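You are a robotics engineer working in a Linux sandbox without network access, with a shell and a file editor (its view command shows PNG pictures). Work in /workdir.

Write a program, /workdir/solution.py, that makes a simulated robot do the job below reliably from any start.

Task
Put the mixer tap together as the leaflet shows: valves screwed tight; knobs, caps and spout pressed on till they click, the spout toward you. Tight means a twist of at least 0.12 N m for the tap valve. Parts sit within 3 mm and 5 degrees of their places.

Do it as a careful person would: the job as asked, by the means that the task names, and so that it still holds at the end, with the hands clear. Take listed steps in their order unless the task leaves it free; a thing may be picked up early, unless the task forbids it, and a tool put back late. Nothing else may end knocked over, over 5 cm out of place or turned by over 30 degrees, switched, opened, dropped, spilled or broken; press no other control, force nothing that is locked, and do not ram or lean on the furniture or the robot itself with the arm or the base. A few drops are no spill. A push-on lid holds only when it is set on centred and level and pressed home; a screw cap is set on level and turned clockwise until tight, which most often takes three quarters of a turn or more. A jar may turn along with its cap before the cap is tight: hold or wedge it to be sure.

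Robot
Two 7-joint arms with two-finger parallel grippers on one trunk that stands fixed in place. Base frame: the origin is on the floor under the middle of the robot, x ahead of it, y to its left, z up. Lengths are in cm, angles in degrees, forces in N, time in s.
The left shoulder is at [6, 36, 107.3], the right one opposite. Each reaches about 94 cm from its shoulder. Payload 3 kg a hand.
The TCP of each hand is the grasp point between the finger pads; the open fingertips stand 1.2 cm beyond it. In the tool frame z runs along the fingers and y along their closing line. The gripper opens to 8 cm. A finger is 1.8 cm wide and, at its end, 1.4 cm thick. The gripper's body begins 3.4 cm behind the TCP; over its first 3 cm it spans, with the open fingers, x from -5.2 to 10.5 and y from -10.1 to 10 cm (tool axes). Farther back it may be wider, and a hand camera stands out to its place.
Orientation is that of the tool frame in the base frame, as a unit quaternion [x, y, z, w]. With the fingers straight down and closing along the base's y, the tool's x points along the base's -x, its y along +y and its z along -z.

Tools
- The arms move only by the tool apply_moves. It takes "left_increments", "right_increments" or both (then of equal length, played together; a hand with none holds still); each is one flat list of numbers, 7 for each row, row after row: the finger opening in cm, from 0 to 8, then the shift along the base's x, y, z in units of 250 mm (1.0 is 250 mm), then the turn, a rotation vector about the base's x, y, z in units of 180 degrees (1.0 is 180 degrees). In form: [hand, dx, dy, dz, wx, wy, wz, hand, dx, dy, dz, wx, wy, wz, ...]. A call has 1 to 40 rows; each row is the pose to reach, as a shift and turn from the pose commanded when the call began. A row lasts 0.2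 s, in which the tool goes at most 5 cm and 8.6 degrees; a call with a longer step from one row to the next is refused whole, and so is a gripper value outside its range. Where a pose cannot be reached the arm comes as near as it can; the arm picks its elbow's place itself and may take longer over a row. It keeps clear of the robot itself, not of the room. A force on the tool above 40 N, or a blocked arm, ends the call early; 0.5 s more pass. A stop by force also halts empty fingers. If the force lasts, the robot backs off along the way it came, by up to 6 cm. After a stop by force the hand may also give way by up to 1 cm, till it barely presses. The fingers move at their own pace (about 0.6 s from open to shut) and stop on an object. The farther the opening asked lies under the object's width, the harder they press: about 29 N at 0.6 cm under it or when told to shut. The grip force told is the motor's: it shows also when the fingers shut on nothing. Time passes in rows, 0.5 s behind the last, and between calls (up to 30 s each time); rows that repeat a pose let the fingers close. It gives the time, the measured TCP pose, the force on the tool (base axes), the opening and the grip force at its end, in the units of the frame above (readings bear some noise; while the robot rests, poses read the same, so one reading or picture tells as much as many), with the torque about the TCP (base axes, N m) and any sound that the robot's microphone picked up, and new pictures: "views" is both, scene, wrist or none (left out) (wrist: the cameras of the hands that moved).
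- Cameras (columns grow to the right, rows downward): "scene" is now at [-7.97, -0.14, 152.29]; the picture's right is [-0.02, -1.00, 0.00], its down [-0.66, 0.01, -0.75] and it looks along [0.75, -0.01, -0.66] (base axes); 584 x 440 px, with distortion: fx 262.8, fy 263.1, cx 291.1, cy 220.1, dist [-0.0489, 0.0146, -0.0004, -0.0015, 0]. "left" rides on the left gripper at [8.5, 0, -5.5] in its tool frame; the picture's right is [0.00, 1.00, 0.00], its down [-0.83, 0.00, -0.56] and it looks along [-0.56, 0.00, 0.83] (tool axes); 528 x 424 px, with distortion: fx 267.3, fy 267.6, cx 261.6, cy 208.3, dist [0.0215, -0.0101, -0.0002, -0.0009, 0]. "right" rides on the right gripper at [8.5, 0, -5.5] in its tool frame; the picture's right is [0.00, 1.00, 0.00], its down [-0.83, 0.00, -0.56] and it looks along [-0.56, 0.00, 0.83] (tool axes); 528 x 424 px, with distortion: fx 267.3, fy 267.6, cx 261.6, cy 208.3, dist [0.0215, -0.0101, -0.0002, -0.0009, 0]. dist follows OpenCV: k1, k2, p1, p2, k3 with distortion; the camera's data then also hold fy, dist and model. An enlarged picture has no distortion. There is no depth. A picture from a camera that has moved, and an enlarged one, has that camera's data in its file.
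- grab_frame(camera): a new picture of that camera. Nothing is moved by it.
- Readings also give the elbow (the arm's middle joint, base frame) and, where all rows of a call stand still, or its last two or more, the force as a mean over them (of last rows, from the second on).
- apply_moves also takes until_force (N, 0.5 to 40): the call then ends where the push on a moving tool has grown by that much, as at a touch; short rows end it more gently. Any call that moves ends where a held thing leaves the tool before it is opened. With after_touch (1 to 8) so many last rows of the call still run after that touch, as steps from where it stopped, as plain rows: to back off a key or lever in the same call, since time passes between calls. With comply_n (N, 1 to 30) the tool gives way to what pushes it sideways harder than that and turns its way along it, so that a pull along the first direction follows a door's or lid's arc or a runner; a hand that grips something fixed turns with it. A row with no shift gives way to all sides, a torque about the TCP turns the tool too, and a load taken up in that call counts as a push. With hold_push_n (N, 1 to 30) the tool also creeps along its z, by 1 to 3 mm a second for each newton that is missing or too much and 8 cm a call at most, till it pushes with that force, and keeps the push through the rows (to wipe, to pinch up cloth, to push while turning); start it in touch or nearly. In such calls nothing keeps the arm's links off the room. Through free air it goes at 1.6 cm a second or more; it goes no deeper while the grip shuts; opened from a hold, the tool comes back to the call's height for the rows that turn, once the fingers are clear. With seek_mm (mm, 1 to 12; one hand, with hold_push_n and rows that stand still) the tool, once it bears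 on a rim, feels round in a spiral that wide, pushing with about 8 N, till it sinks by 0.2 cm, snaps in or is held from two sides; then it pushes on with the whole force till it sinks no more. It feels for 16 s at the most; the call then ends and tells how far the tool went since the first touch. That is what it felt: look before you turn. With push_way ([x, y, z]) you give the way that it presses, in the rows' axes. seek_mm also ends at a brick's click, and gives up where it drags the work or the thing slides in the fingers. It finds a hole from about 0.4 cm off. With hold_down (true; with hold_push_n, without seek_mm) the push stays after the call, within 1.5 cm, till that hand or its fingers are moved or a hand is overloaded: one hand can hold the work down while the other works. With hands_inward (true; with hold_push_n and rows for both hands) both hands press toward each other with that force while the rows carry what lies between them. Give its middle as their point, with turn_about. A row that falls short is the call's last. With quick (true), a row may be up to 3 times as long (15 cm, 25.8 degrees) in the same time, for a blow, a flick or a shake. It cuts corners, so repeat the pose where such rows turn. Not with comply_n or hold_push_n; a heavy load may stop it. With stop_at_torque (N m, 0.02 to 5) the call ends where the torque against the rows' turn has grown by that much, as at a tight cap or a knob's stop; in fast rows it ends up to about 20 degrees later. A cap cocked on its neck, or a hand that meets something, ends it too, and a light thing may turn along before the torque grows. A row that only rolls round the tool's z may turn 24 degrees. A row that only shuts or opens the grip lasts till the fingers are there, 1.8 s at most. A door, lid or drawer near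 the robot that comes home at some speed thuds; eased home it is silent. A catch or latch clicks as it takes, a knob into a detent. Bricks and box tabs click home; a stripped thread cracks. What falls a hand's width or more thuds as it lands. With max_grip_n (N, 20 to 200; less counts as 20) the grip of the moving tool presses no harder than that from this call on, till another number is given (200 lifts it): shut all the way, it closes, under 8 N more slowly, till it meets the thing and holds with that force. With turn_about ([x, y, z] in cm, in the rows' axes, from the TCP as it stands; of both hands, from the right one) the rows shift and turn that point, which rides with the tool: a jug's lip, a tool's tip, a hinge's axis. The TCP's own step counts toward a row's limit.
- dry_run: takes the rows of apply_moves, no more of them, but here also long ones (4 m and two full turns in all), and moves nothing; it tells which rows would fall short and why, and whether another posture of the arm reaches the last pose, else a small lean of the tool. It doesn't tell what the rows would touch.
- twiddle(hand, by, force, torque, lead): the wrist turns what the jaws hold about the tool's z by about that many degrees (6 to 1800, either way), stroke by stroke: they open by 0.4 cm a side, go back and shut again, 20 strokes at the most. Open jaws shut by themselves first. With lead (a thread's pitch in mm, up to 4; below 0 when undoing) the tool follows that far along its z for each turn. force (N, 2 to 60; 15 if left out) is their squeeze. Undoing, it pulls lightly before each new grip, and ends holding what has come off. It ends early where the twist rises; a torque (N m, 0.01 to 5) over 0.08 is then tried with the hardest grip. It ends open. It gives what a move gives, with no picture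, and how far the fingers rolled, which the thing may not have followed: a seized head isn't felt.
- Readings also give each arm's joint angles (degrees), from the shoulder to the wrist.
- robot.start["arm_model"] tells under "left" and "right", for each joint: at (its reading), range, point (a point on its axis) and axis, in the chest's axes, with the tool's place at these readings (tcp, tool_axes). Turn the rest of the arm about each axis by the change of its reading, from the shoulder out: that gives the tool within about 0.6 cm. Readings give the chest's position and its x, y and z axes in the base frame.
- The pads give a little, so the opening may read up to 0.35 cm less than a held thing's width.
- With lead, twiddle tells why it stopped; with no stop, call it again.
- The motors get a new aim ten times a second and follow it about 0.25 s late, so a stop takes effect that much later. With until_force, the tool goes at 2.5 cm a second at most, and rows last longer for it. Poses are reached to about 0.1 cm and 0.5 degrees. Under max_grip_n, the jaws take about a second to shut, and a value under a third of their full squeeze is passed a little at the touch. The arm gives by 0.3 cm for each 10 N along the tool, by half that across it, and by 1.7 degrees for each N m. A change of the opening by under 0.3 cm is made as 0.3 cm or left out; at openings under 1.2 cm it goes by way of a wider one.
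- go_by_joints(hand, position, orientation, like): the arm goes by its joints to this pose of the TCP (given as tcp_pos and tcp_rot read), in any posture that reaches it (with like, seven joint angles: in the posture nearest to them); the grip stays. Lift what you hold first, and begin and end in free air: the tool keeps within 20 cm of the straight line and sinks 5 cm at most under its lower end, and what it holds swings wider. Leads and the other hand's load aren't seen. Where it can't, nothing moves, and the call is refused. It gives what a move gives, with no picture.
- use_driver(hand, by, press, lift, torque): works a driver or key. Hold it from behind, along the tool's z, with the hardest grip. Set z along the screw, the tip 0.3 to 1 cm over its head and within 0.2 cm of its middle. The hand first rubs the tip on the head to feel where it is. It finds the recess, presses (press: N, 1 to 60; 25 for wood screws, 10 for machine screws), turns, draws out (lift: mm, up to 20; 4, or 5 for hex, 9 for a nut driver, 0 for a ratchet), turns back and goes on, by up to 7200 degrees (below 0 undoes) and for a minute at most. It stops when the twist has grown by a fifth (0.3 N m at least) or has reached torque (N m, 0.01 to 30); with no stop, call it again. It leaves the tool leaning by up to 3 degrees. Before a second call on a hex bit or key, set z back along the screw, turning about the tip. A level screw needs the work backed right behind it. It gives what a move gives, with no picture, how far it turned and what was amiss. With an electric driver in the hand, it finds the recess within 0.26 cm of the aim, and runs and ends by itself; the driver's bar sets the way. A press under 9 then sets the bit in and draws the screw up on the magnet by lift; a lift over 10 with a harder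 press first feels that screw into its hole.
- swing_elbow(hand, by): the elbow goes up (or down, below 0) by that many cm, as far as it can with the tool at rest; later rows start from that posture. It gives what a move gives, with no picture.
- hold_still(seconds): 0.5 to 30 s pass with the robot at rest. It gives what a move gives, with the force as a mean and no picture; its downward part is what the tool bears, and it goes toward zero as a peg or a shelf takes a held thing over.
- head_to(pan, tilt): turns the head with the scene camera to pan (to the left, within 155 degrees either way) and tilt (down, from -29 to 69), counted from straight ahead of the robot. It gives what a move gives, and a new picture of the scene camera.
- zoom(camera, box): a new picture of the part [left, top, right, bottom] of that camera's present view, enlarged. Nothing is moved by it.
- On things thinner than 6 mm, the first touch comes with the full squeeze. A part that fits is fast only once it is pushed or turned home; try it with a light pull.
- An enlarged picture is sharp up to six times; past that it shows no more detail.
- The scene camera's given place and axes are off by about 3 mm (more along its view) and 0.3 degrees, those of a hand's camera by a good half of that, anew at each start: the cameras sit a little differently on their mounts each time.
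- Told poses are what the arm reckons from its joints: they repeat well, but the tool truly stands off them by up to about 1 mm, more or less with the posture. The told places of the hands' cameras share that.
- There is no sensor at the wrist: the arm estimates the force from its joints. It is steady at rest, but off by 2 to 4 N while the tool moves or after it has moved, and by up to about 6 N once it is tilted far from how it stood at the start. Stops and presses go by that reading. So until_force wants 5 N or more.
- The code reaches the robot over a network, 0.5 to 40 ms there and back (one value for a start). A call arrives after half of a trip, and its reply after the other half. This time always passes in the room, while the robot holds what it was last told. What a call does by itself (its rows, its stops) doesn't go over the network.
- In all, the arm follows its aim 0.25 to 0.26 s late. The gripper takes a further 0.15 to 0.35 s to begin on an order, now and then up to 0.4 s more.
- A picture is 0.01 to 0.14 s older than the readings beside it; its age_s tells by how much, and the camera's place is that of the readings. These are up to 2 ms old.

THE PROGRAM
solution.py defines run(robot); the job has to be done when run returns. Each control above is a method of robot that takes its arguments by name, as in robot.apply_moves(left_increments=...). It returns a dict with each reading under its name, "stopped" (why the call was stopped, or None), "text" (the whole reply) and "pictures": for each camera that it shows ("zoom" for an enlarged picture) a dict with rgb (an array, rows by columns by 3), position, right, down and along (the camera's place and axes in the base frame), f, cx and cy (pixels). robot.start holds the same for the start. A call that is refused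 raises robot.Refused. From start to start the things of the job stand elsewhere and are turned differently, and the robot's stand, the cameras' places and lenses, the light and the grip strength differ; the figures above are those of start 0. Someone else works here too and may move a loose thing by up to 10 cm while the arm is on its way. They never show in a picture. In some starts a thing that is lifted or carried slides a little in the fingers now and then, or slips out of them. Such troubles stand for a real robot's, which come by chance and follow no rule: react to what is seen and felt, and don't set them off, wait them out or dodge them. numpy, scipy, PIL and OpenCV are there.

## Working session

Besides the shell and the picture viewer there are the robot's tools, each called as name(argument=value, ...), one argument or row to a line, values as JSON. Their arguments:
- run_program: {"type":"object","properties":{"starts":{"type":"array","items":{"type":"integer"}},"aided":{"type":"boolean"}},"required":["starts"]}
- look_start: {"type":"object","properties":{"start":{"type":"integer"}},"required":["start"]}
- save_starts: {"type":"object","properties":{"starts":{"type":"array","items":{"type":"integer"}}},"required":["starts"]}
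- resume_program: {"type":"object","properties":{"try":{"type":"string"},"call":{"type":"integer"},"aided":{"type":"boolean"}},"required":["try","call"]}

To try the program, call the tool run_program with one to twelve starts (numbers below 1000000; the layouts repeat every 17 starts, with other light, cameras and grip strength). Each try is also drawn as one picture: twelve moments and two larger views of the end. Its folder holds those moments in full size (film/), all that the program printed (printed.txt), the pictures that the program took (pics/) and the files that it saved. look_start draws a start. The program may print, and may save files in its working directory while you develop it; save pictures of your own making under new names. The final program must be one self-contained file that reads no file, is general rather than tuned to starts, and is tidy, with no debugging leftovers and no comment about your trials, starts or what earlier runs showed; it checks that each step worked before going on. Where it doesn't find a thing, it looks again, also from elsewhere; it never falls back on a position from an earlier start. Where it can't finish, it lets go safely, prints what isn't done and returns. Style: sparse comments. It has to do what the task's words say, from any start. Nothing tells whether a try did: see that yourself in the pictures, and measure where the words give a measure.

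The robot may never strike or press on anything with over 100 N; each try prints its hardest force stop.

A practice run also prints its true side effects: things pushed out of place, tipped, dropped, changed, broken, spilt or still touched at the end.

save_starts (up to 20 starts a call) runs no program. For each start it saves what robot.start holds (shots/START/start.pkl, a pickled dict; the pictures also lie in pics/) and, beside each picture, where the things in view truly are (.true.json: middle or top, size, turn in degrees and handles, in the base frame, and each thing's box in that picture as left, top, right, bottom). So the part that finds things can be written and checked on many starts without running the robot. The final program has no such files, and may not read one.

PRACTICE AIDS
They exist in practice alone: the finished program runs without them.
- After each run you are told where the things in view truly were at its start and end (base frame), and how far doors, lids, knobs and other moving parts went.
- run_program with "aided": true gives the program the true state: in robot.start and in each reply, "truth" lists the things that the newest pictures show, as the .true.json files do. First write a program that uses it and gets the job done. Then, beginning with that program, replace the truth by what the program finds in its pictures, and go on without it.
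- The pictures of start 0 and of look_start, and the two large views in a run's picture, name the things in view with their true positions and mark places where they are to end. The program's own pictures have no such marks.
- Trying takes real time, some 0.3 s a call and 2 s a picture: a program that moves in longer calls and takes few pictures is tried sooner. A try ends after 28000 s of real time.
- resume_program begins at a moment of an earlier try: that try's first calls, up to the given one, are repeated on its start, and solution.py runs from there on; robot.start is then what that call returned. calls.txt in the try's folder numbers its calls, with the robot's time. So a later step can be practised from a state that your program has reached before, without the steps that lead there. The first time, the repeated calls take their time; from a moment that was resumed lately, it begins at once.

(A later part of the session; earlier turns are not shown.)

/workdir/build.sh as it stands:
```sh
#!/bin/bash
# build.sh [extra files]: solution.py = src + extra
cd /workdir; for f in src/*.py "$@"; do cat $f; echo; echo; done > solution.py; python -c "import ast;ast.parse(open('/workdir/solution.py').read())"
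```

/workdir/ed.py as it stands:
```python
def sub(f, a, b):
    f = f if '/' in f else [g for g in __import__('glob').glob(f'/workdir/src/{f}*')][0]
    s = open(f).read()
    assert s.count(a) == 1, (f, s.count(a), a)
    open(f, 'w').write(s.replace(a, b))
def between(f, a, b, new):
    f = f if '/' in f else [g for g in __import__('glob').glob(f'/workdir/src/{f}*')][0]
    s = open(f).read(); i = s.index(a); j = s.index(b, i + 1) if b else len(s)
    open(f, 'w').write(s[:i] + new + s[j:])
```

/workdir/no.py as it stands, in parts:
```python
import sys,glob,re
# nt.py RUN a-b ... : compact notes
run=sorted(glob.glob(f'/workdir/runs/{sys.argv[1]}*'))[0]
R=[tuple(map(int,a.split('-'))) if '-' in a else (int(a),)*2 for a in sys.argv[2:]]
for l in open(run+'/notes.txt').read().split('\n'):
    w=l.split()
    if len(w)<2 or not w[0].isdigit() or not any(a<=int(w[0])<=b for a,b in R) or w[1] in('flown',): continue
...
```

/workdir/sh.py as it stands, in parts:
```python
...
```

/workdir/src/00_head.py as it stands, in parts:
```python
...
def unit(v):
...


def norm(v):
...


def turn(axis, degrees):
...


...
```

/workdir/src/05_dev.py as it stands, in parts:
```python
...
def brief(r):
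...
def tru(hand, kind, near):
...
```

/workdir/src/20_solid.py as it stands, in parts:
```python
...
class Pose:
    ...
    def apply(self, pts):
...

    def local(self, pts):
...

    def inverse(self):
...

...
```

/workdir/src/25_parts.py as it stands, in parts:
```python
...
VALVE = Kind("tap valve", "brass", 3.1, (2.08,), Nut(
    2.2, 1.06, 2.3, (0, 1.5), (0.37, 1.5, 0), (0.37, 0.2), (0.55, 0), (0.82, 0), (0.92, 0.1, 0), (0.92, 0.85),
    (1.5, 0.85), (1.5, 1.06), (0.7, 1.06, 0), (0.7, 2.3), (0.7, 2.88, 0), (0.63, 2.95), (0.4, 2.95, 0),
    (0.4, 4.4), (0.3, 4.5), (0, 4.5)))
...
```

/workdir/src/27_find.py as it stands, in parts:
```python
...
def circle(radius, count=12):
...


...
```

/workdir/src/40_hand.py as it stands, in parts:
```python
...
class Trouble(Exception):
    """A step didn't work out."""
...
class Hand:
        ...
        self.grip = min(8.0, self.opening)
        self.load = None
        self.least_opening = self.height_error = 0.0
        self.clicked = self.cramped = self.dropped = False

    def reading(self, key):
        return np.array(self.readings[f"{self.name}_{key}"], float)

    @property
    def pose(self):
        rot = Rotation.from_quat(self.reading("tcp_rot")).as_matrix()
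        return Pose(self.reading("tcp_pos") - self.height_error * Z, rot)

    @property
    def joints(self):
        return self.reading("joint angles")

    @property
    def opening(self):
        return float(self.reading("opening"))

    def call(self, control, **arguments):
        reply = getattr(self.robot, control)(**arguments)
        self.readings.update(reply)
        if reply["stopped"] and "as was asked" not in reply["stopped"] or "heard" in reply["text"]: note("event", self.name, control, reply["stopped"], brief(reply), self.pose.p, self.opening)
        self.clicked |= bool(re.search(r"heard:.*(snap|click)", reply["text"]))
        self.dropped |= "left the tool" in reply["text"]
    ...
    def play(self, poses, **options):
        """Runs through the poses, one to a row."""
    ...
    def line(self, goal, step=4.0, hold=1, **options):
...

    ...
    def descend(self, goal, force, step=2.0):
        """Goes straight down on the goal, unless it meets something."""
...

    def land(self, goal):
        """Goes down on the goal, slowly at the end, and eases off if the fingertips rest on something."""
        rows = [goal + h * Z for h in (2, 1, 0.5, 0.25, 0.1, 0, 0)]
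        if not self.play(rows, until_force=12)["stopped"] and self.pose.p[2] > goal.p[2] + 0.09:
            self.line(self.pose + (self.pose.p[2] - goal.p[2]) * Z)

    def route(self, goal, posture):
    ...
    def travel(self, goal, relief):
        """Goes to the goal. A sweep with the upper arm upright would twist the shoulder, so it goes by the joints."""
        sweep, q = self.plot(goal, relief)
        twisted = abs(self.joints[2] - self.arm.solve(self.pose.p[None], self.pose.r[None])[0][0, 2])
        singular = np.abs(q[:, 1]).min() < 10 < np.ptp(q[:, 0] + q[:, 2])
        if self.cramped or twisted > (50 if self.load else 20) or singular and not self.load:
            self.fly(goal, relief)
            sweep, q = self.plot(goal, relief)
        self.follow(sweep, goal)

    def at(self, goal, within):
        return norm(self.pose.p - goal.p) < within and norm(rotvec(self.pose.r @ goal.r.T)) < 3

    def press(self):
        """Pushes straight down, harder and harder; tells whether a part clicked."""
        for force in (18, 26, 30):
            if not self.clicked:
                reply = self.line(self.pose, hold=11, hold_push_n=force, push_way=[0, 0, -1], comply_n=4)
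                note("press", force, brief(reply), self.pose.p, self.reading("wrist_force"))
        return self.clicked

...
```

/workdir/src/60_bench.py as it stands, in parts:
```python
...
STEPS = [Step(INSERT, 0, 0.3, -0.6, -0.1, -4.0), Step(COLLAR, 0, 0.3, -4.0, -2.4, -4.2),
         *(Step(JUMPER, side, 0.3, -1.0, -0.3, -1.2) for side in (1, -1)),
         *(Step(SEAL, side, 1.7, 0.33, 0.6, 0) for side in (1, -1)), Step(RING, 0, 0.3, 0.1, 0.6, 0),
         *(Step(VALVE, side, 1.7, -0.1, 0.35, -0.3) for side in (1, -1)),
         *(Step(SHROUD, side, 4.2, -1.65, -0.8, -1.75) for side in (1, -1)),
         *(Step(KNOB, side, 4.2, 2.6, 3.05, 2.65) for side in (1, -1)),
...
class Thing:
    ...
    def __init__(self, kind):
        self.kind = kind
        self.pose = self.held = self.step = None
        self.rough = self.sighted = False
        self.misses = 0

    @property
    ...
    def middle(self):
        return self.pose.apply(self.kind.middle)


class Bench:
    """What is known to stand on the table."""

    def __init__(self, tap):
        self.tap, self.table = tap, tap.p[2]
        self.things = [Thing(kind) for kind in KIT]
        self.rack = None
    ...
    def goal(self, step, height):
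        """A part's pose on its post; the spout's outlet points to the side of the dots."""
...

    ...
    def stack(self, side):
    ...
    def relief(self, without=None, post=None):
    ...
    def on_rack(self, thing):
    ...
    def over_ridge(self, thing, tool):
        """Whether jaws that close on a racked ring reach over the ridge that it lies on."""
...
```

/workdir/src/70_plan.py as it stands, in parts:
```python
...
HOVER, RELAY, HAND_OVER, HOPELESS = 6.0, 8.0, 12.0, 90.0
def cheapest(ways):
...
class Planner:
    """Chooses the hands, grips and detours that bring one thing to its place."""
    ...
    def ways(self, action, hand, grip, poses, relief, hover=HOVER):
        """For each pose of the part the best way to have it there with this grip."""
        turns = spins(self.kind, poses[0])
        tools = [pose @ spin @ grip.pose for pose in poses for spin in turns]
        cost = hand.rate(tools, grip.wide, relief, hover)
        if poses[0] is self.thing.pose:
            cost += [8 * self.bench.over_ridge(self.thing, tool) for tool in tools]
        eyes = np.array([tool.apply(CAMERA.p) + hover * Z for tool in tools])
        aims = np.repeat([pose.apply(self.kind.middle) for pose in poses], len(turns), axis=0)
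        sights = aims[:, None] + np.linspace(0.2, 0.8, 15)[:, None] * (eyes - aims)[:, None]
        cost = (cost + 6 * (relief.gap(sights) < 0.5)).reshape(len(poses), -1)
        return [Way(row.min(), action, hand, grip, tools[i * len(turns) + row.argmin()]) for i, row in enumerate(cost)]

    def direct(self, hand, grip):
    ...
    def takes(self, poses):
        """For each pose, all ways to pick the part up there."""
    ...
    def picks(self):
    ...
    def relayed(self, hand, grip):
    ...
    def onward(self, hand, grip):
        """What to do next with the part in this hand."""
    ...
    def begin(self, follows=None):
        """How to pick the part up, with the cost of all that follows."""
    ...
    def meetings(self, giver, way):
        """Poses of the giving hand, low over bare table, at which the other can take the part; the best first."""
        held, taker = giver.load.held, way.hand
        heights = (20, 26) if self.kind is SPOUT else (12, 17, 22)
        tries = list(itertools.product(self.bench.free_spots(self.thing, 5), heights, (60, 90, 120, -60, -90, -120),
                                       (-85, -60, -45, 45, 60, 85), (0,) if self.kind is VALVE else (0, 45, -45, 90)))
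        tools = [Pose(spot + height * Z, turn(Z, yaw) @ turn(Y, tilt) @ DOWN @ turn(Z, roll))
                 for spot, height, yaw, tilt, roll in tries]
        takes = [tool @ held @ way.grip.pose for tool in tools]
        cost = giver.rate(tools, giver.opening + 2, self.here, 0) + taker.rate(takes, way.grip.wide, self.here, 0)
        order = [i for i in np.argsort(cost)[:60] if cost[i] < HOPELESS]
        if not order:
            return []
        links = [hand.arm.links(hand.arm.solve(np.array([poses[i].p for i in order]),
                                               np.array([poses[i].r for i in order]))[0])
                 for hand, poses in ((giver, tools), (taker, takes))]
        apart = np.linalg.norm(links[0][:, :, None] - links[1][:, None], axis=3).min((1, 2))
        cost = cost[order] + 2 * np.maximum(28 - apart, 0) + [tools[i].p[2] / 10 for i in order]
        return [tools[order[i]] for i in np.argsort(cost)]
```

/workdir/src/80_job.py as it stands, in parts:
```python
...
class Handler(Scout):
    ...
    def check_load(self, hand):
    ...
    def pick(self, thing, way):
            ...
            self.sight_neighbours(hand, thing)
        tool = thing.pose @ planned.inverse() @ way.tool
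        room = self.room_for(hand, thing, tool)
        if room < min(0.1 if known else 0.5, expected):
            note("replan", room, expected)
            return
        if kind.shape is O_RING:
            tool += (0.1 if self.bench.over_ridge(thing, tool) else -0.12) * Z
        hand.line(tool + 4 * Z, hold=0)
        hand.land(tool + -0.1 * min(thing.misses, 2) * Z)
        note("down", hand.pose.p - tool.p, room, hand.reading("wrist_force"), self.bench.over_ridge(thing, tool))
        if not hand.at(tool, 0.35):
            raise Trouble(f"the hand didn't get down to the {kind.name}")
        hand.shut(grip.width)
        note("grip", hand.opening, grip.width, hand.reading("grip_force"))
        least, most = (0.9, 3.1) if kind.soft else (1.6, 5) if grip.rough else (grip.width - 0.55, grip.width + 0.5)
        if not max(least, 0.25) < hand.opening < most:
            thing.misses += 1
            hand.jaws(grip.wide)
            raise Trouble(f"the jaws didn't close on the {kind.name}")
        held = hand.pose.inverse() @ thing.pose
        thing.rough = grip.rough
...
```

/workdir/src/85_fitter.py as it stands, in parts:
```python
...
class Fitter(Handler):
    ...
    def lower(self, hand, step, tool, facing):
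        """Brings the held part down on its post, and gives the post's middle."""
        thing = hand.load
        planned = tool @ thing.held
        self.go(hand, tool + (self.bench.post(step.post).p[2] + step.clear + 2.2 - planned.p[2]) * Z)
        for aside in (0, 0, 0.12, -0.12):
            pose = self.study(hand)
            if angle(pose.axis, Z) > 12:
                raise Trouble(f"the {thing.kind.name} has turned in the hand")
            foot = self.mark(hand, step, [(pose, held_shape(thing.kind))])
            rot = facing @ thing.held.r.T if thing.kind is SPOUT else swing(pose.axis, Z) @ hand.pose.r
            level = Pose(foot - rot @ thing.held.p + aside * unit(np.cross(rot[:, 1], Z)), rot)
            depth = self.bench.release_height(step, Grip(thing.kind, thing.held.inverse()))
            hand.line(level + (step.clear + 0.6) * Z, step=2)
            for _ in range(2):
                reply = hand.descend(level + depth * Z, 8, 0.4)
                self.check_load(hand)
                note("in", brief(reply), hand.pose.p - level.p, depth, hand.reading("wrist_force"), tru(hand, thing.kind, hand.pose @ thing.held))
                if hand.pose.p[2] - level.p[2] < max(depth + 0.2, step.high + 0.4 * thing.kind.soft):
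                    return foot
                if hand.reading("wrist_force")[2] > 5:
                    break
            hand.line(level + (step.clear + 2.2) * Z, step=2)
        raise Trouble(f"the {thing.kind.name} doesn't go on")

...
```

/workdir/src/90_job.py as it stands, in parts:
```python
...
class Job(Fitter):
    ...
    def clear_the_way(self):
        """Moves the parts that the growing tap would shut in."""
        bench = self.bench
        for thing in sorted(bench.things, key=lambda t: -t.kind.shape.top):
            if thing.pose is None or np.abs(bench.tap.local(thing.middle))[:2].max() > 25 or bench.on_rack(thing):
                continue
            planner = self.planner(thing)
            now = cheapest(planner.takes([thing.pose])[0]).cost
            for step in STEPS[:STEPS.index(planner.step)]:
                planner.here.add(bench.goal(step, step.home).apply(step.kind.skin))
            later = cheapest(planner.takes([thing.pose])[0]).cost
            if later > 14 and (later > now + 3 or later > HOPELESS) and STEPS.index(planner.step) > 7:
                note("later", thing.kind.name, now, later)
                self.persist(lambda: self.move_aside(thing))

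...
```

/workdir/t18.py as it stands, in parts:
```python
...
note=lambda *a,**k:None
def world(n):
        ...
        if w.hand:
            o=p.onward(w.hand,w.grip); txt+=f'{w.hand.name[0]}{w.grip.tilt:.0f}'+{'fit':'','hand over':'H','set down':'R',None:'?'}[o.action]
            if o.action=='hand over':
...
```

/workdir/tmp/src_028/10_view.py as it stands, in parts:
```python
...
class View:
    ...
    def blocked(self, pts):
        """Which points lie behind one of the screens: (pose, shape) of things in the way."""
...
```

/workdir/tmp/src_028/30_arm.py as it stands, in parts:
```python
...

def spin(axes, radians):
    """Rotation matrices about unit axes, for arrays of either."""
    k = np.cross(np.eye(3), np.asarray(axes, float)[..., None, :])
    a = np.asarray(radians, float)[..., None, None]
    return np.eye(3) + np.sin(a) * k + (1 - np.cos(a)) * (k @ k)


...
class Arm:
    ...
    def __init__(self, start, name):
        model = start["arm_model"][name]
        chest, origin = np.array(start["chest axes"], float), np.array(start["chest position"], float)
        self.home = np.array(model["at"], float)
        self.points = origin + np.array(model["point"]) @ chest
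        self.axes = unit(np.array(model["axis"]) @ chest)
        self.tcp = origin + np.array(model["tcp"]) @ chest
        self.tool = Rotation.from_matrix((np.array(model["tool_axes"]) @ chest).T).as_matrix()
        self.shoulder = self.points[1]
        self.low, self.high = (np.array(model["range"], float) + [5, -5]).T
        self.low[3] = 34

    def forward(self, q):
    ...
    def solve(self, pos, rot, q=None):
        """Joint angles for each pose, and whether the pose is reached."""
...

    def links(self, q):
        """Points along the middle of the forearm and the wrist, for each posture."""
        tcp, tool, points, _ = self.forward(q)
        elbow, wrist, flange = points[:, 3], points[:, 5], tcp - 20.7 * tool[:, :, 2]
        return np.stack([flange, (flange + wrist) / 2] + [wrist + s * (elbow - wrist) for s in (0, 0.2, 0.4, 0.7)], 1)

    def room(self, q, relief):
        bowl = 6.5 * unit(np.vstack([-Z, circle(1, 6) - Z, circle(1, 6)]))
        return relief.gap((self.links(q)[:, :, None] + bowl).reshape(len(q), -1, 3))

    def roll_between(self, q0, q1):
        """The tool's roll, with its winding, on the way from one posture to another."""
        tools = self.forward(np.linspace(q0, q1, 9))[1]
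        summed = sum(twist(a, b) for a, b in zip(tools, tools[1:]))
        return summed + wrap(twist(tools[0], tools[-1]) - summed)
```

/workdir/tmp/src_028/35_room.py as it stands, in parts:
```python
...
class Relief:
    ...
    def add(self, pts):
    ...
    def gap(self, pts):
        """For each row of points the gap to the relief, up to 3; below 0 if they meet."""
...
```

```bash
cd /workdir && cat ed.py
python - <<'E'
from ed import *
sub('30','''        self.shoulder = self.points[1]
''','''        self.shoulder = self.points[1]
        self.inward = -np.sign(self.shoulder[1] * self.axes[5, 1])
''')
between('30','    def links(self, q):','    def roll_between','''    def links(self, q):
        """Points along the middle of the wrist and the forearm, then in the housing on its inner side."""
        tcp, tool, points, axes = self.forward(q)
        elbow, wrist, flange = points[:, 3], points[:, 5], tcp - 20.7 * tool[:, :, 2]
        forearm = [wrist + s * (elbow - wrist) + out * self.inward * axes[:, 5]
                   for s, out in ((0, 0), (0.2, 0), (0.4, 0), (0.7, 0), (0, 7), (0.2, 6), (0.4, 3))]
        return np.stack([flange, (flange + wrist) / 2] + forearm, 1)

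    def room(self, q, relief, shift=0 * Z):
        return relief.gap((self.links(q)[:, :, None] + UNDERSIDE + shift).reshape(len(q), -1, 3))

''')
sub('30','''def spin(axes, radians):''','''UNDERSIDE = 6.2 * unit(np.vstack([-Z, circle(1, 7) - 1.7 * Z, circle(1, 12) - 0.6 * Z, circle(1, 14)]))


def spin(axes, radians):''')
sub('70','''np.array([poses[i].r for i in order]))[0])
''','''np.array([poses[i].r for i in order]))[0])[:, :6]
''')
sub('40','''        if not self.play(rows, until_force=12)["stopped"] and self.pose.p[2] > goal.p[2] + 0.09:
            self.line(self.pose + (self.pose.p[2] - goal.p[2]) * Z)
''','''        if not self.play(rows, until_force=12)["stopped"] and self.pose.p[2] > goal.p[2] + 0.04:
            self.line(self.pose + (self.pose.p[2] - goal.p[2] + 0.04) * Z)
''')
sub('40','''        twisted = abs(self.joints[2] - self.arm.solve(self.pose.p[None], self.pose.r[None])[0][0, 2])
''','')
sub('40','if self.cramped or twisted > (50','if self.cramped or self.droop > (50')
sub('40','''    def at(self, goal, within):''','''    @property
    def droop(self):
        """How far the elbow has swung from where the plans expect it."""
        return abs(self.joints[2] - self.arm.solve(self.pose.p[None], self.pose.r[None])[0][0, 2])

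    def mind_forearm(self, goal, relief):
        if self.arm.room(self.joints[None], relief, goal.p - self.pose.p)[0] < 0.75 and self.droop > 8:
            self.cramped = True
            raise Trouble(f"the {self.name} forearm hangs too low")

    def at(self, goal, within):''')
sub('40','''    def press(self):''','''    def seek(self):
        """Feels a jammed part into its hole."""
        reply = self.line(self.pose, hold=2, hold_push_n=9, seek_mm=2, push_way=[0, 0, -1])
        note("seek", brief(reply), self.pose.p, self.reading("wrist_force"))

    def press(self):''')
sub('60','''        self.misses = 0
''','''        self.misses, self.blocked = 0, []
''')
sub('70','''            cost += [8 * self.bench.over_ridge(self.thing, tool) for tool in tools]
''','''            cost += [8 * self.bench.over_ridge(self.thing, tool) + 20 * self.thing.blocks(tool) for tool in tools]
''')
sub('60','''        return self.pose.apply(self.kind.middle)


class Bench''','''        return self.pose.apply(self.kind.middle)

    def blocks(self, tool):
        """How often the hand has failed to get down to the thing in much this pose."""
        return sum(norm(tool.p - b.p) < 2 and min(norm(tool.r - b.r), norm(tool.r - b.r @ turn(Z, 180))) < 0.6
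                   for b in self.blocked)


class Bench''')
sub('80','''        hand.line(tool + 4 * Z, hold=0)
''','''        hand.mind_forearm(tool, self.bench.relief(thing))
        hand.line(tool + 4 * Z, hold=0)
''')
sub('80','''        if not hand.at(tool, 0.35):
''','''        if not hand.at(tool, 0.35):
            thing.blocked.append(tool)
''')
between('85','            hand.line(level + (step.clear + 0.6) * Z, step=2)','            hand.line(level + (step.clear + 2.2) * Z, step=2)','''            hand.mind_forearm(level + depth * Z, self.bench.relief())
            hand.line(level + (step.clear + 0.6) * Z, step=2)
            for jammed in (False, False, True):
                if jammed and not thing.kind.soft:
                    hand.seek()
                else:
                    reply = hand.descend(level + depth * Z, 8, 0.4)
                self.check_load(hand)
                note("in", brief(reply), hand.pose.p - level.p, depth, hand.reading("wrist_force"), tru(hand, thing.kind, hand.pose @ thing.held))
                if hand.pose.p[2] - level.p[2] < max(depth + 0.2, step.high + 0.4 * thing.kind.soft):
                    return foot
''')
sub('90','[:2].max() > 25 or','[:2].max() > 36 or')
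E
cat > t20.py <<'E'
from t18 import *
for n in [int(a) for a in sys.argv[1:]]:
    b,hs=world(n); out=[]; t0=time.time(); pre=[]
    for thing in sorted(b.things, key=lambda t: -t.kind.shape.top):
        if np.abs(b.tap.local(thing.middle))[:2].max() > 36 or b.on_rack(thing): continue
        st=[s for s in STEPS if s.kind is thing.kind][-1]; p=Planner(b,hs,st,thing)
        now=cheapest(p.takes([thing.pose])[0]).cost
        for step in STEPS[:STEPS.index(st)]: p.here.add(b.goal(step, step.home).apply(step.kind.skin))
        later=cheapest(p.takes([thing.pose])[0]).cost
        if later > 14 and (later > now + 3 or later > HOPELESS) and STEPS.index(st) > 7:
            p=Planner(b,hs,st,thing); w=p.begin([p.relayed]); pre.append(f'{thing.kind.name.split()[-1][:4]} {now:.0f}>{later:.0f}>{w.cost:.0f}')
            if w.hand:
                o=p.relayed(w.hand,w.grip); thing.pose=o.tool@w.grip.pose.inverse()
    for s in STEPS:
        c=[(Planner(b,hs,s,t),t) for t in b.things if t.kind is s.kind and t.loose]; c=[(p.begin(),p,t) for p,t in c]; w,p,t=min(c,key=lambda x:x[0].cost)
        txt=f'{s.kind.name.split()[-1][:3]}:{w.cost:.0f}'
        if w.hand:
            o=p.onward(w.hand,w.grip); txt+=f'{w.hand.name[0]}{w.grip.tilt:.0f}'+{'fit':'','hand over':'H','set down':'R',None:'?'}[o.action]
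        if w.cost>(20 if s.kind is VALVE else 9): out.append(txt)
        t.step=s; t.pose=b.goal(s,s.home)
    print(n,pre,' '.join(out),round(time.time()-t0),flush=True)
E
(timeout 560 python t20.py 10 0 1 2 3 4 5 6 7 > tmp/o1.txt 2>&1 &) ; timeout 560 python t20.py 8 9 11 12 13 14 15 16 > tmp/o2.txt 2>&1; sleep 5; cat tmp/o1.txt tmp/o2.txt
```

```text
def sub(f, a, b):
    f = f if '/' in f else [g for g in __import__('glob').glob(f'/workdir/src/{f}*')][0]
    s = open(f).read()
    assert s.count(a) == 1, (f, s.count(a), a)
    open(f, 'w').write(s.replace(a, b))
def between(f, a, b, new):
    f = f if '/' in f else [g for g in __import__('glob').glob(f'/workdir/src/{f}*')][0]
    s = open(f).read(); i = s.index(a); j = s.index(b, i + 1) if b else len(s)
    open(f, 'w').write(s[:i] + new + s[j:])
10 ['valv inf>inf>33', 'knob 4>14>12'] val:25l108H cap:27r3 96
0 ['valv inf>inf>47'] sea:12r0R rin:12r6 shr:17l27 spo:10r8R 101
1 ['valv inf>inf>31'] rin:11l6 val:21l90H 74
2 ['valv inf>inf>33', 'cap 6>inf>19'] sea:9l12 rin:13r12 spo:10r16R 101
3 ['valv inf>inf>35', 'cap 5>32>14'] rin:12l12 val:25r108H kno:14r41 120
8 ['cap 6>inf>15'] rin:14r26 val:29l108H shr:11l27 kno:9l27 78
9 ['valv inf>inf>35', 'valv inf>inf>33', 'knob 45>inf>22'] sea:17r45 sea:17r28 rin:19r33 110
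11 ['shro inf>inf>23', 'cap inf>inf>51'] sea:12r0R rin:14r27 113
12 ['valv inf>inf>38'] ins:16l34 jum:30r49 sea:10l12 rin:14r25 val:33r118R spo:11r25R 151
13 ['valv inf>inf>32'] col:10l6 62
```

```bash
cd /workdir && grep -h "plan blue\|plan red" runs/035_start10/notes.txt; cat > tmp/p5.py <<'E'
import sys; sys.path.insert(0,'/workdir')
from t18 import *
b,hs=world(10)
for s in STEPS[:14]:
    c=[t for t in b.things if t.kind is s.kind and t.loose]; t=c[0]; t.step=s; t.pose=b.goal(s,s.home)
s=STEPS[14]; t=[t for t in b.things if t.kind is s.kind][0]
p=Planner(b,hs,s,t)
for w in p.picks()[:6]:
    q=w.hand.arm.solve(w.tool.p[None],w.tool.r[None])[0]
    d=p.direct(w.hand,w.grip)
    print(w.hand.name,w.cost,w.grip.tilt,q.round(),w.hand.arm.room(q,p.here),d.cost)
    if d.tool is not None:
        q=w.hand.arm.solve(d.tool.p[None],d.tool.r[None])[0]; print('    ',q.round(),w.hand.arm.room(q,p.there))
E
timeout 300 python tmp/p5.py
```

```text
247 plan red index cap 0.199 ('left', 0.0, False) q=[-43, 0] mb=654 t=904 real=1113 cpu=199
261 plan blue index cap 0.01 ('right', 0.0, False) q=[1, 0] mb=654 t=938 real=1149 cpu=204
right 23.15713537339996 3.0158647227894058 [[ 60.  27.   0. 139.   1.  10. -35.]] [3.] 4.0186419562045925
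     [[44. 44. -0. 81. -2. 53. 30.]] [3.]
left 24.660422742177296 3.9518784774962783 [[ 52.  20.  -1. 159.  -0.  -4. -34.]] [3.] 4.018439544619514
     [[ 22.  18.  -0. 126.  -1.  33.   7.]] [3.]
right 33.58130209303807 5.9999999999999645 [[ 55.  28.   5. 138.  11.  10. -57.]] [3.] 0.30466840387127586
     [[45. 43. -1. 84. -3. 48. 32.]] [3.]
left 36.67584572546338 5.9999999999999645 [[  52.   20.   -2.  152.   -8.   14. -198.]] [3.] 0.3005845575540454
     [[ 22.  17.  -0. 127.  -1.  29.   8.]] [3.]
```

```bash
cd /workdir && ./build.sh && python -c "import solution"
```

```text
(no output)
```

run_program(
  starts=[13,15,16,6,27,26],
  aided=true,
)

```text
start 13: the program ran to its end; ended at 993 s after 424 calls; force stops 0; side effects: none; picture: runs/036_start13/film.png
truly, at the start (base frame, cm): valve seal middle [40.9, -1.3, 76.4], turned 144.0 degrees; valve seal middle [45.0, -4.2, 76.4], turned 144.0 degrees; spout ring middle [49.0, -7.2, 76.4], turned 144.0 degrees; spout collar middle [69.8, 8.3, 74.6], turned 13.0 degrees; flow insert middle [59.8, 29.3, 74.8], turned 2.0 degrees; washer jumper middle [58.1, 34.1, 75.4], turned -43.0 degrees; valve shroud middle [87.8, 37.6, 76.1], turned 90.0 degrees; washer jumper middle [48.0, 12.8, 75.4], turned 58.0 degrees; valve shroud middle [52.3, 4.2, 76.1], turned 88.0 degrees; tap valve middle [51.1, 23.8, 75.1], turned -144.0 degrees; tap knob middle [78.1, 36.7, 75.5], turned -50.0 degrees; red index cap middle [70.5, 33.6, 74.8], turned -28.0 degrees; tap valve middle [43.4, 21.3, 75.1], turned -15.0 degrees; tap knob middle [74.7, 48.9, 75.5], turned 62.0 degrees; blue index cap middle [77.8, 20.1, 74.8], turned 82.0 degrees; swan-neck spout middle [56.5, -12.6, 83.1], turned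 54.0 degrees
truly, at the end (base frame, cm): spout ring middle [64.4, 20.5, 84.0], turned -166.0 degrees; spout collar middle [64.4, 20.6, 80.2], turned -62.0 degrees; flow insert middle [64.3, 20.5, 80.6], turned -12.0 degrees; washer jumper middle [69.7, 25.9, 81.6], turned -43.0 degrees; valve shroud middle [58.9, 15.1, 81.7], turned 60.0 degrees; washer jumper middle [58.9, 15.1, 81.6], turned 58.0 degrees; valve shroud middle [69.8, 25.9, 81.7], turned 118.0 degrees; tap valve middle [69.7, 25.9, 83.3], turned -105.0 degrees; tap knob middle [59.0, 15.1, 85.6], turned -80.0 degrees; red index cap middle [69.7, 25.9, 87.3], turned -44.0 degrees; tap valve middle [59.0, 15.1, 83.3], turned -161.0 degrees; tap knob middle [69.7, 25.9, 85.5], turned 32.0 degrees; blue index cap middle [59.0, 15.2, 87.4], turned 82.0 degrees; swan-neck spout middle [61.3, 23.5, 90.0], turned -135.0 degrees; leaflet middle [70.8, -58.1, 87.3], turned 45.0 degrees
The tap is assembled.

start 15: the program ran to its end; ended at 1070 s after 455 calls; force stops 0; side effects: none; picture: runs/036_start15/film.png
truly, at the start (base frame, cm): valve seal middle [50.9, -8.8, 76.4], turned 141.0 degrees; valve seal middle [54.8, -11.9, 76.4], turned 141.0 degrees; spout ring middle [58.7, -15.0, 76.4], turned 141.0 degrees; spout collar middle [51.6, 5.8, 74.6], turned 63.0 degrees; flow insert middle [67.2, 35.8, 74.8], turned 70.0 degrees; washer jumper middle [58.3, -1.3, 75.4], turned 50.0 degrees; valve shroud middle [59.8, 22.6, 76.1], turned 55.0 degrees; washer jumper middle [88.8, 11.9, 75.4], turned 131.0 degrees; valve shroud middle [69.3, -4.1, 76.1], turned 108.0 degrees; tap valve middle [73.7, 3.9, 75.1], turned 40.0 degrees; tap knob middle [74.7, 36.9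, 75.5], turned 157.0 degrees; red index cap middle [82.0, 29.0, 74.8], turned -17.0 degrees; tap valve middle [61.6, 13.4, 75.1], turned -21.0 degrees; tap knob middle [70.0, 27.5, 75.5], turned 57.0 degrees; blue index cap middle [46.7, 1.9, 74.8], turned 76.0 degrees; swan-neck spout middle [65.9, -20.8, 83.1], turned 51.0 degrees
truly, at the end (base frame, cm): valve seal middle [76.8, 18.8, 81.6], turned 179.0 degrees; valve seal middle [66.1, 8.0, 81.6], turned -177.0 degrees; spout ring middle [71.4, 13.4, 84.0], turned 165.0 degrees; spout collar middle [71.4, 13.5, 80.2], turned 78.0 degrees; flow insert middle [71.4, 13.4, 80.6], turned 56.0 degrees; washer jumper middle [76.8, 18.8, 81.6], turned 81.0 degrees; valve shroud middle [76.7, 18.8, 81.7], turned 70.0 degrees; washer jumper middle [66.1, 8.1, 81.6], turned 124.0 degrees; valve shroud middle [66.1, 8.0, 81.7], turned 138.0 degrees; tap valve middle [66.0, 8.1, 83.3], turned 91.0 degrees; tap knob middle [76.8, 18.8, 85.5], turned 142.0 degrees; red index cap middle [76.8, 18.8, 87.3], turned -18.0 degrees; tap valve middle [76.8, 18.8, 83.3], turned -75.0 degrees; tap knob middle [66.0, 8.1, 85.6], turned -2.0 degrees; blue index cap middle [66.0, 8.1, 87.4], turned 91.0 degrees; swan-neck spout middle [68.3, 16.4, 90.0], turned -134.0 degrees
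Trying again: the left forearm hangs too low.
The tap is assembled.

start 16: the program ran to its end; ended at 1156 s after 463 calls; force stops 0; side effects: none; picture: runs/036_start16/film.png
truly, at the start (base frame, cm): valve seal middle [73.1, -21.0, 76.4], turned -169.0 degrees; valve seal middle [78.0, -20.0, 76.4], turned -169.0 degrees; spout ring middle [82.9, -19.1, 76.4], turned -169.0 degrees; spout collar middle [60.8, 2.3, 74.6], turned 179.0 degrees; flow insert middle [79.8, 27.8, 74.8], turned -4.0 degrees; washer jumper middle [81.3, -5.3, 75.4], turned 134.0 degrees; valve shroud middle [62.0, 24.2, 76.1], turned -14.0 degrees; washer jumper middle [58.4, -16.0, 75.4], turned -104.0 degrees; valve shroud middle [86.9, 16.7, 76.1], turned -65.0 degrees; tap valve middle [70.9, 41.5, 75.1], turned -124.0 degrees; tap knob middle [79.5, 36.9, 75.5], turned -81.0 degrees; red index cap middle [60.7, 36.6, 74.8], turned 81.0 degrees; tap valve middle [63.3, -9.2, 75.1], turned 125.0 degrees; tap knob middle [72.3, 27.9, 75.5], turned -4.0 degrees; blue index cap middle [58.4, -3.8, 74.8], turned 96.0 degrees; swan-neck spout middle [92.1, -17.3, 83.1], turned 101.0 degrees
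truly, at the end (base frame, cm): valve seal middle [76.0, 2.4, 81.6], turned -135.0 degrees; valve seal middle [76.0, 17.6, 81.6], turned -167.0 degrees; spout ring middle [76.0, 10.0, 84.0], turned -120.0 degrees; spout collar middle [76.0, 10.1, 80.2], turned -166.0 degrees; flow insert middle [76.0, 10.0, 80.6], turned -4.0 degrees; washer jumper middle [76.0, 2.4, 81.6], turned 131.0 degrees; valve shroud middle [76.0, 17.6, 81.7], turned -14.0 degrees; valve shroud middle [75.9, 2.4, 81.7], turned -51.0 degrees; tap valve middle [76.0, 2.4, 83.3], turned -103.0 degrees; tap knob middle [76.0, 2.4, 85.6], turned -95.0 degrees; red index cap middle [76.0, 17.6, 87.3], turned 51.0 degrees; tap valve middle [76.0, 17.6, 83.3], turned -74.0 degrees; tap knob middle [76.0, 17.6, 85.5], turned -5.0 degrees; blue index cap middle [76.0, 2.4, 87.4], turned 111.0 degrees; swan-neck spout middle [71.7, 10.1, 90.0], turned -91.0 degrees; hob knob middle [61.2, 60.2, 75.2], turned -110.0 degrees
The tap is assembled.

start 6: the program ran to its end; ended at 1151 s after 475 calls; force stops 0; side effects: none; picture: runs/036_start6/film.png
truly, at the start (base frame, cm): valve seal middle [70.6, -24.1, 76.4], turned 171.0 degrees; valve seal middle [75.5, -24.8, 76.4], turned 171.0 degrees; spout ring middle [80.5, -25.6, 76.4], turned 171.0 degrees; spout collar middle [83.1, -14.3, 74.6], turned 142.0 degrees; flow insert middle [58.9, 46.6, 74.8], turned -135.0 degrees; washer jumper middle [66.7, 15.3, 75.4], turned -30.0 degrees; valve shroud middle [67.0, 25.6, 76.1], turned -11.0 degrees; washer jumper middle [62.5, -4.7, 75.4], turned 142.0 degrees; valve shroud middle [87.6, -5.1, 76.1], turned 109.0 degrees; tap valve middle [83.7, 35.3, 75.1],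 turned 43.0 degrees; tap knob middle [73.0, 32.6, 75.5], turned 157.0 degrees; red index cap middle [86.6, 22.4, 74.8], turned 174.0 degrees; tap valve middle [62.3, 7.7, 75.1], turned -136.0 degrees; tap knob middle [79.9, 24.2, 75.5], turned 142.0 degrees; blue index cap middle [55.3, -4.7, 74.7], turned -144.0 degrees; swan-neck spout middle [89.6, -27.0, 83.1], turned 81.0 degrees
truly, at the end (base frame, cm): spout ring middle [76.0, 5.0, 84.0], turned -150.0 degrees; spout collar middle [76.0, 4.9, 80.2], turned 142.0 degrees; flow insert middle [76.0, 5.0, 80.6], turned 179.0 degrees; washer jumper middle [75.9, -2.7, 81.6], turned -45.0 degrees; valve shroud middle [76.0, 12.6, 81.7], turned 19.0 degrees; washer jumper middle [76.0, 12.6, 81.6], turned 157.0 degrees; valve shroud middle [76.1, -2.6, 81.7], turned 139.0 degrees; tap valve middle [76.0, -2.6, 83.3], turned 43.0 degrees; tap knob middle [76.0, 12.6, 85.5], turned 142.0 degrees; red index cap middle [76.0, 12.6, 87.3], turned 174.0 degrees; tap valve middle [76.0, 12.6, 83.3], turned -105.0 degrees; tap knob middle [76.0, -2.6, 85.5], turned 171.0 degrees; blue index cap middle [76.0, -2.6, 87.3], turned -144.0 degrees; swan-neck spout middle [71.7, 4.9, 90.0], turned -89.0 degrees; igniter button cap middle [61.0, 65.6, 75.6], turned 180.0 degrees; hob knob middle [61.2, 55.2, 75.2], turned -110.0 degrees
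The tap is assembled.

start 27: the program ran to its end; ended at 1120 s after 457 calls; force stops 0; side effects: none; picture: runs/036_start27/film.png
truly, at the start (base frame, cm): valve seal middle [46.3, -1.9, 76.4], turned 138.0 degrees; valve seal middle [50.0, -5.3, 76.4], turned 138.0 degrees; spout ring middle [53.7, -8.7, 76.4], turned 138.0 degrees; spout collar middle [76.5, 14.6, 74.6], turned 13.0 degrees; flow insert middle [55.8, 26.5, 74.8], turned 175.0 degrees; washer jumper middle [67.3, 36.2, 75.4], turned -167.0 degrees; valve shroud middle [71.2, 47.9, 76.1], turned -10.0 degrees; washer jumper middle [65.6, 6.5, 75.4], turned 166.0 degrees; valve shroud middle [52.1, 6.7, 76.1], turned 95.0 degrees; tap valve middle [83.5, 28.8, 75.1], turned 119.0 degrees; tap knob middle [92.2, 34.3, 75.5], turned -56.0 degrees; red index cap middle [58.6, 32.3, 74.8], turned -79.0 degrees; tap valve middle [62.4, 0.9, 75.1], turned 79.0 degrees; tap knob middle [81.8, 41.0, 75.5], turned 131.0 degrees; blue index cap middle [31.1, 6.5, 74.8], turned 55.0 degrees; swan-neck spout middle [60.6, -14.9, 83.1], turned 48.0 degrees
truly, at the end (base frame, cm): spout collar middle [64.4, 20.5, 80.2], turned 102.0 degrees; flow insert middle [64.4, 20.5, 80.6], turned 176.0 degrees; washer jumper middle [69.7, 25.9, 81.6], turned 178.0 degrees; valve shroud middle [69.7, 25.8, 81.7], turned -24.0 degrees; washer jumper middle [58.9, 15.2, 81.6], turned -179.0 degrees; valve shroud middle [58.9, 15.1, 81.7], turned 96.0 degrees; tap valve middle [59.0, 15.1, 83.3], turned 46.0 degrees; tap knob middle [59.0, 15.1, 85.6], turned -37.0 degrees; red index cap middle [69.7, 25.9, 87.3], turned -80.0 degrees; tap valve middle [69.7, 25.9, 83.3], turned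 -30.0 degrees; tap knob middle [69.7, 25.9, 85.5], turned 131.0 degrees; blue index cap middle [59.0, 15.1, 87.3], turned 10.0 degrees; swan-neck spout middle [61.3, 23.5, 90.0], turned -135.0 degrees; leaflet middle [70.8, -58.1, 87.3], turned 45.0 degrees
Trying again: the tap valve slipped out of the hand.
The tap is assembled.

start 26: the program ran to its end; ended at 1039 s after 392 calls; force stops 1, the hardest at 40 N; side effects: mixer seal blue on the floor; picture: runs/036_start26/film.png
truly, at the start (base frame, cm): valve seal middle [71.8, -36.2, 76.4], turned 177.0 degrees; valve seal middle [76.8, -36.4, 76.4], turned 177.0 degrees; spout ring middle [81.8, -36.7, 76.4], turned 177.0 degrees; spout collar middle [60.1, -20.3, 74.6], turned 59.0 degrees; flow insert middle [63.4, -13.4, 74.8], turned -61.0 degrees; washer jumper middle [59.2, 4.9, 75.4], turned 29.0 degrees; valve shroud middle [75.4, 15.8, 76.1], turned -143.0 degrees; washer jumper middle [61.0, -35.9, 75.4], turned 126.0 degrees; valve shroud middle [83.8, -21.3, 76.1], turned -160.0 degrees; tap valve middle [64.1, 24.0, 75.1], turned -35.0 degrees; tap knob middle [86.3, -4.2, 75.5], turned 67.0 degrees; red index cap middle [60.1, 16.2, 74.8], turned -169.0 degrees; tap valve middle [69.1, 1.0, 75.3], turned 32.0 degrees; tap knob middle [67.4, 16.9, 75.5], turned 72.0 degrees; blue index cap middle [64.6, -7.1, 74.8], turned 86.0 degrees; swan-neck spout middle [91.1, -37.1, 83.1], turned 87.0 degrees
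truly, at the end (base frame, cm): spout ring middle [81.6, -36.6, 76.4], turned 177.0 degrees; spout collar middle [76.0, -5.1, 80.2], turned 74.0 degrees; flow insert middle [76.0, -5.0, 80.6], turned -78.0 degrees; washer jumper middle [76.0, 2.6, 81.6], turned -71.0 degrees; valve shroud middle [75.4, 15.8, 76.1], turned -143.0 degrees; valve shroud middle [83.8, -21.3, 76.1], turned -160.0 degrees; tap valve middle [61.0, -0.4, 75.1], turned -88.0 degrees; tap knob middle [70.2, -24.6, 75.5], turned 61.0 degrees; red index cap middle [60.1, 16.2, 74.8], turned -169.0 degrees; tap valve middle [61.3, 25.1, 75.1], turned 40.0 degrees; tap knob middle [67.4, 16.9, 75.5], turned 72.0 degrees; blue index cap middle [64.6, -7.1, 74.8], turned 86.0 degrees; swan-neck spout middle [90.7, -37.1, 83.1], turned 88.0 degrees; battery middle [61.0, 64.2, 76.5], turned 180.0 degrees; igniter button cap middle [61.0, 55.6, 75.6], turned 180.0 degrees; hob knob middle [61.2, 45.2, 75.2], turned -110.0 degrees
Trying again: the washer jumper is no longer where it was.
Trying again: the jaws didn't close on the valve seal.
Trying again: the jaws didn't close on the valve seal.
Trying again: the valve seal is no longer where it was.
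Trying again: the jaws didn't close on the valve seal.
Trying again: the valve seal is no longer where it was.
Trying again: the valve seal can't be found.
Stopped: the valve seal can't be found.
Not fitted: valve seal, spout ring, tap valve, tap valve, valve shroud, valve shroud, tap knob, tap knob, red index cap, blue index cap, swan-neck spout.
```

```bash
cd /workdir && python an.py 036 | grep -v feel | cut -c1-170 | head -70
```

```text
036_start13 'left', 0.0, False) q=[14, 0] mb=663 t=928 real=1103 cpu=207
  40 aside tap valve 31.67
  251 rack 0.19 0.47
036_start15 9999999981, False) q=[-3, 0] mb=803 t=1016 real=1197 cpu=234
  40 aside tap valve 30.56
  48 aside tap valve 37.85
  91 TROUBLE the left forearm hangs too low
  102 in ["stopped in row 5 (left hand): UNTIL"] [-0.03 -0.07 -0.35] -1.0 [0.8 0.5 -0.3] TRUE d[0.35 -0.21 0.67] tilt 0
  234 event left apply_moves stopped in row 3 (left hand): it sank and bears again, or is held from two sides ['the left tool went since the first touch
  271 rack 0.20 0.5
036_start16 'left', 0.0, False) q=[0, 3] mb=567 t=1093 real=1310 cpu=302
036_start26 57412890586, True) q=[-1, -4] mb=550 t=744 real=1057 cpu=421
  40 aside tap valve 35.47
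  47 aside tap valve 33.12
  52 sight tap valve 0.26 [67.13 0.02 75.75] [0.06 0.07 -0.00] [0.82 0.47 -0.31] TRUE d[0.12 -0.09 0.25] tilt 98
  61 aside tap knob 21.91
  91 sight washer jumper 0.00 [59.13 5.11 74.00] [-0.04 0.2 -0.] [0. 0. 1.] TRUE d[6.56 0.19 -0.06] tilt 0
  92 TROUBLE the washer jumper is no longer where it was
  97 fallen washer jumper 0.47 [65.79 5.19 75.46] 0.0 TRUE d[-0.09 0.1 -0.06] tilt 0
  129 TROUBLE the jaws didn't close on the valve seal
  148 event right apply_moves stopped in row 1 (right hand): the force on the tool passed its limit at 40 N  [76.85 -36.06 77.97] 0.0
  150 TROUBLE the jaws didn't close on the valve seal
  153 sight valve seal 0.20 [76.35 -37.39 76.18] [-0.39 -0.95 -0.00] [0. -0. 1.] TRUE d[0.15 0.09 -0.09] tilt 33
  154 TROUBLE the valve seal is no longer where it was
  157 fallen spout ring 0.53 [81.71 -36.65 76.5] 0.0 TRUE d[-0.02 -0.04 -0.1] tilt 0
  162 fallen swan-neck spout 0.4 [91.13 -37.04 82.98] 1.60 TRUE d[0.01 -0.06 0.] tilt 2
  167 fallen valve seal 0.32 [76.43 -37.25 76.42] 33.26 TRUE d[0.06 -0.04 -0.12] tilt 33
  170 plan valve seal 432.29 ('right', 48.73, True) t=705
  173 event right apply_moves None ['heard: thud', ] [76.43 -37.39 77.67] 0.0
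  175 TROUBLE the jaws didn't close on the valve seal
  177 plan valve seal 432.25 ('right', 50.18, True) t=744
  178 sight valve seal 0.06 [77.47 -36.05 76.26] [1.08 1.09 0.00] [0.03 -0.54 0.83] TRUE d[-1.48 38.77 5.17] tilt 0
  179 TROUBLE the valve seal is no longer where it was
  189 fallen valve seal 0.0 [84.57 2.26 74.20] 0.0 TRUE d[-8.57 0.34 7.39] tilt 0
  210 TROUBLE the valve seal can't be found
  224 fallen valve seal 0.0 [85.71 3.18 74.21] 0.0 TRUE d[-9.71 -0.58 7.39] tilt 0
  245 TROUBLE the valve seal can't be found
036_start27 eft', 45.0, False) q=[0, 22] mb=664 t=1056 real=1291 cpu=286
  40 aside tap valve 33.06
  48 event right apply_moves stopped in row 15 (right hand): the held thing left the tool [40.63 16.79 79.79] 0.0
  49 travel ['stopped in row 15 (right hand): the held thing left the tool'] [-0.04 0.04 1.40] [50.5 36.7 7.6 110.6 -38.1 31.4 -83.4]
  50 TROUBLE the tap valve slipped out of the hand
  53 fallen tap valve 0.44 [37.13 14.73 75.01] 108.22 TRUE d[-0.04 0.07 0.08] tilt 108
  219 event left apply_moves stopped in row 3 (left hand): it sank and bears again, or is held from two sides ['the left tool went since the first touch
  278 rack -1.0 -1.0
  281 mark 0.0 [0. 0. 0.]
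036_start6 left', 0.0, False) q=[0, -6] mb=569 t=1086 real=1206 cpu=268
  193 replan 0.12 0.25
  200 mark 0.14 [0.09 0.10 0.]
```

```bash
cd /workdir && python no.py 036_start26 122-178 | cut -c1-190; python sh.py 036_start26 126 131 146 153 167 171 s=.62
```

```text
122 seated True True True
123 wedged right 8.88 [140.25 43.36 0.06 -0.01 -0.26 1.] 4.93
124 wedged right 8.25 [311.55 -26.16 0.02 -0.05 -0.00 0.38] 3.84
125 plan valve seal 16.50 ('right', 26.16, False) q=[-1, -13] t=477
126 sight valve seal 0.54 [71.81 -36.24 76.26] [-0.29 -0.06 0.05] [-0. 0. 1.] TRUE d[-0.02 0.05 -0.07] tilt 0
127 down [-0.03 0.07 0.22] 0.5 [2.8 0.2 0.1] True
128 grip 0.0 3.02 25.0
129 TROUBLE the jaws didn't close on the valve seal
130 wedged right 8.41 [135.69 44.80 -0.90 0.25 0.14 0.43] 4.36
131 wedged right 8.03 [309.59 -23.87 0.05 -0.01 0.00 0.85] 3.82
132 plan valve seal 16.30 ('right', 23.87, False) q=[-1, -30] t=503
133 fly right True 3.0 [39. 12. -38. 107. -17. 47. 61.] [5. 11. -1. 104. -24. 52. 67.]
135 sight valve seal 0.54 [71.85 -36.07 76.27] [0.03 0.17 0.00] [-0. -0. 1.] TRUE d[0.04 0.07 -0.07] tilt 0
136 down [0.00 0.00 -0.09] 0.5 [1.3 -1.8 0.] True
137 grip 1.26 3.02 32.1
138 onward fit 0.23
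139 held valve seal 1.26 [0.71 0. 1.34] 0.28 [0.67 -0.00 1.34] [-0.41 -0.00 -0.90] 0.3 [0.54 -0.00 1.44] [-0.41 -0.00 -0.91] TRUE d[-0.01 0.06 -0.02] tilt 1 x [-0.64 0.64 -0.40]
140 mark 0.56 [0.02 -0.05 0.00]
141 in [] [0.00 -0.01 0.29] 0.33 [1.3 -0.2 -0.7] TRUE d[-0.01 -0. -0.12] tilt 8
142 after valve seal 0.44 0.81 [0.07 -0.02 -0.03] [-0.01 -0.00 1.] TRUE d[-0.08 0.1 -0.] tilt 0
143 seated True True True
144 wedged right 8.55 [140.72 42.49 1.94 0.04 -0.11 0.36] 4.20
145 plan valve seal 16.89 ('right', 42.49, False) q=[-1, 2] t=550
146 sight valve seal 0.41 [76.74 -36.43 76.19] [-0.09 -0.12 -0.01] [0. -0. 1.] TRUE d[0.05 0.04 0.01] tilt 0
147 down [0.02 0.01 0.02] 0.5 [2.9 0.6 -1.9] True
148 event right apply_moves stopped in row 1 (right hand): the force on the tool passed its limit at 40 N  ['stopped in row 1 (right hand): the force on the tool passed its limit at 40 N '] 
149 grip 0.0 3.02 24.8
150 TROUBLE the jaws didn't close on the valve seal
151 wedged right 8.69 [136.24 40.69 -0.08 -0.41 -0.16 0.40] 4.49
152 plan valve seal 17.33 ('right', 40.68, False) q=[-1, 1] t=579
153 sight valve seal 0.20 [76.35 -37.39 76.18] [-0.39 -0.95 -0.00] [0. -0. 1.] TRUE d[0.15 0.09 -0.09] tilt 33
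154 TROUBLE the valve seal is no longer where it was
155 hunt [77.07 -38.02 74.01] ['valve seal', 'spout ring', 'swan-neck spout']
156 maybe spout ring 0.63 [81.62 -36.61 76.41] [-0. -0. 1.]
157 fallen spout ring 0.53 [81.71 -36.65 76.5] 0.0 TRUE d[-0.02 -0.04 -0.1] tilt 0
158 found spout ring 0.53 [81.71 -36.65 76.3] [0. 0. 1.]
159 maybe swan-neck spout 0.45 [91.03 -36.11 82.74] [0.03 -0. 0.99]
160 fly right True 3.0 [-8. 55. 24. 39. -25. 76. -152.] [-10. 55. 3. 39. 21. 77. 109.]
162 fallen swan-neck spout 0.4 [91.13 -37.04 82.98] 1.60 TRUE d[0.01 -0.06 0.] tilt 2
163 found swan-neck spout 0.4 [86.42 -36.90 75.42] [0.02 0.00 1.]
164 maybe valve seal 0.35 [76.34 -37.08 74.21] [0. 0. 1.]
165 fly right True 3.0 [-34. 31. 36. 77. -7. 76. -80.] [6. 26. -1. 79. -11. 75. 88.]
167 fallen valve seal 0.32 [76.43 -37.25 76.42] 33.26 TRUE d[0.06 -0.04 -0.12] tilt 33
168 found valve seal 0.32 [76.44 -37.14 76.25] [-0.02 -0.54 0.83]
169 wedged right 19.06 [300.46 -18.99 4.20 -0.36 0.88 1.] 3.93
170 plan valve seal 432.29 ('right', 48.73, True) q=[-1, -1] t=705
171 sight valve seal 0.35 [76.38 -37.15 76.26] [-0.05 -0.00 0.01] [-0.01 -0.54 0.83] TRUE d[0.12 -0.03 -0.13] tilt 33
172 down [0.00 -0.03 -0.12] 0.37 [2.2 0.9 0.4] False
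173 event right apply_moves None ['heard: thud', ] [76.43 -37.39 77.67] 0.0
174 grip 0.0 3.06 24.7
175 TROUBLE the jaws didn't close on the valve seal
176 wedged right 19.09 [300.84 -20.35 3.85 -0.47 -0.33 1.] 3.91
177 plan valve seal 432.25 ('right', 50.18, True) q=[-1, -4] t=744
178 sight valve seal 0.06 [77.47 -36.05 76.26] [1.08 1.09 0.00] [0.03 -0.54 0.83] TRUE d[-1.48 38.77 5.17] tilt 0
```

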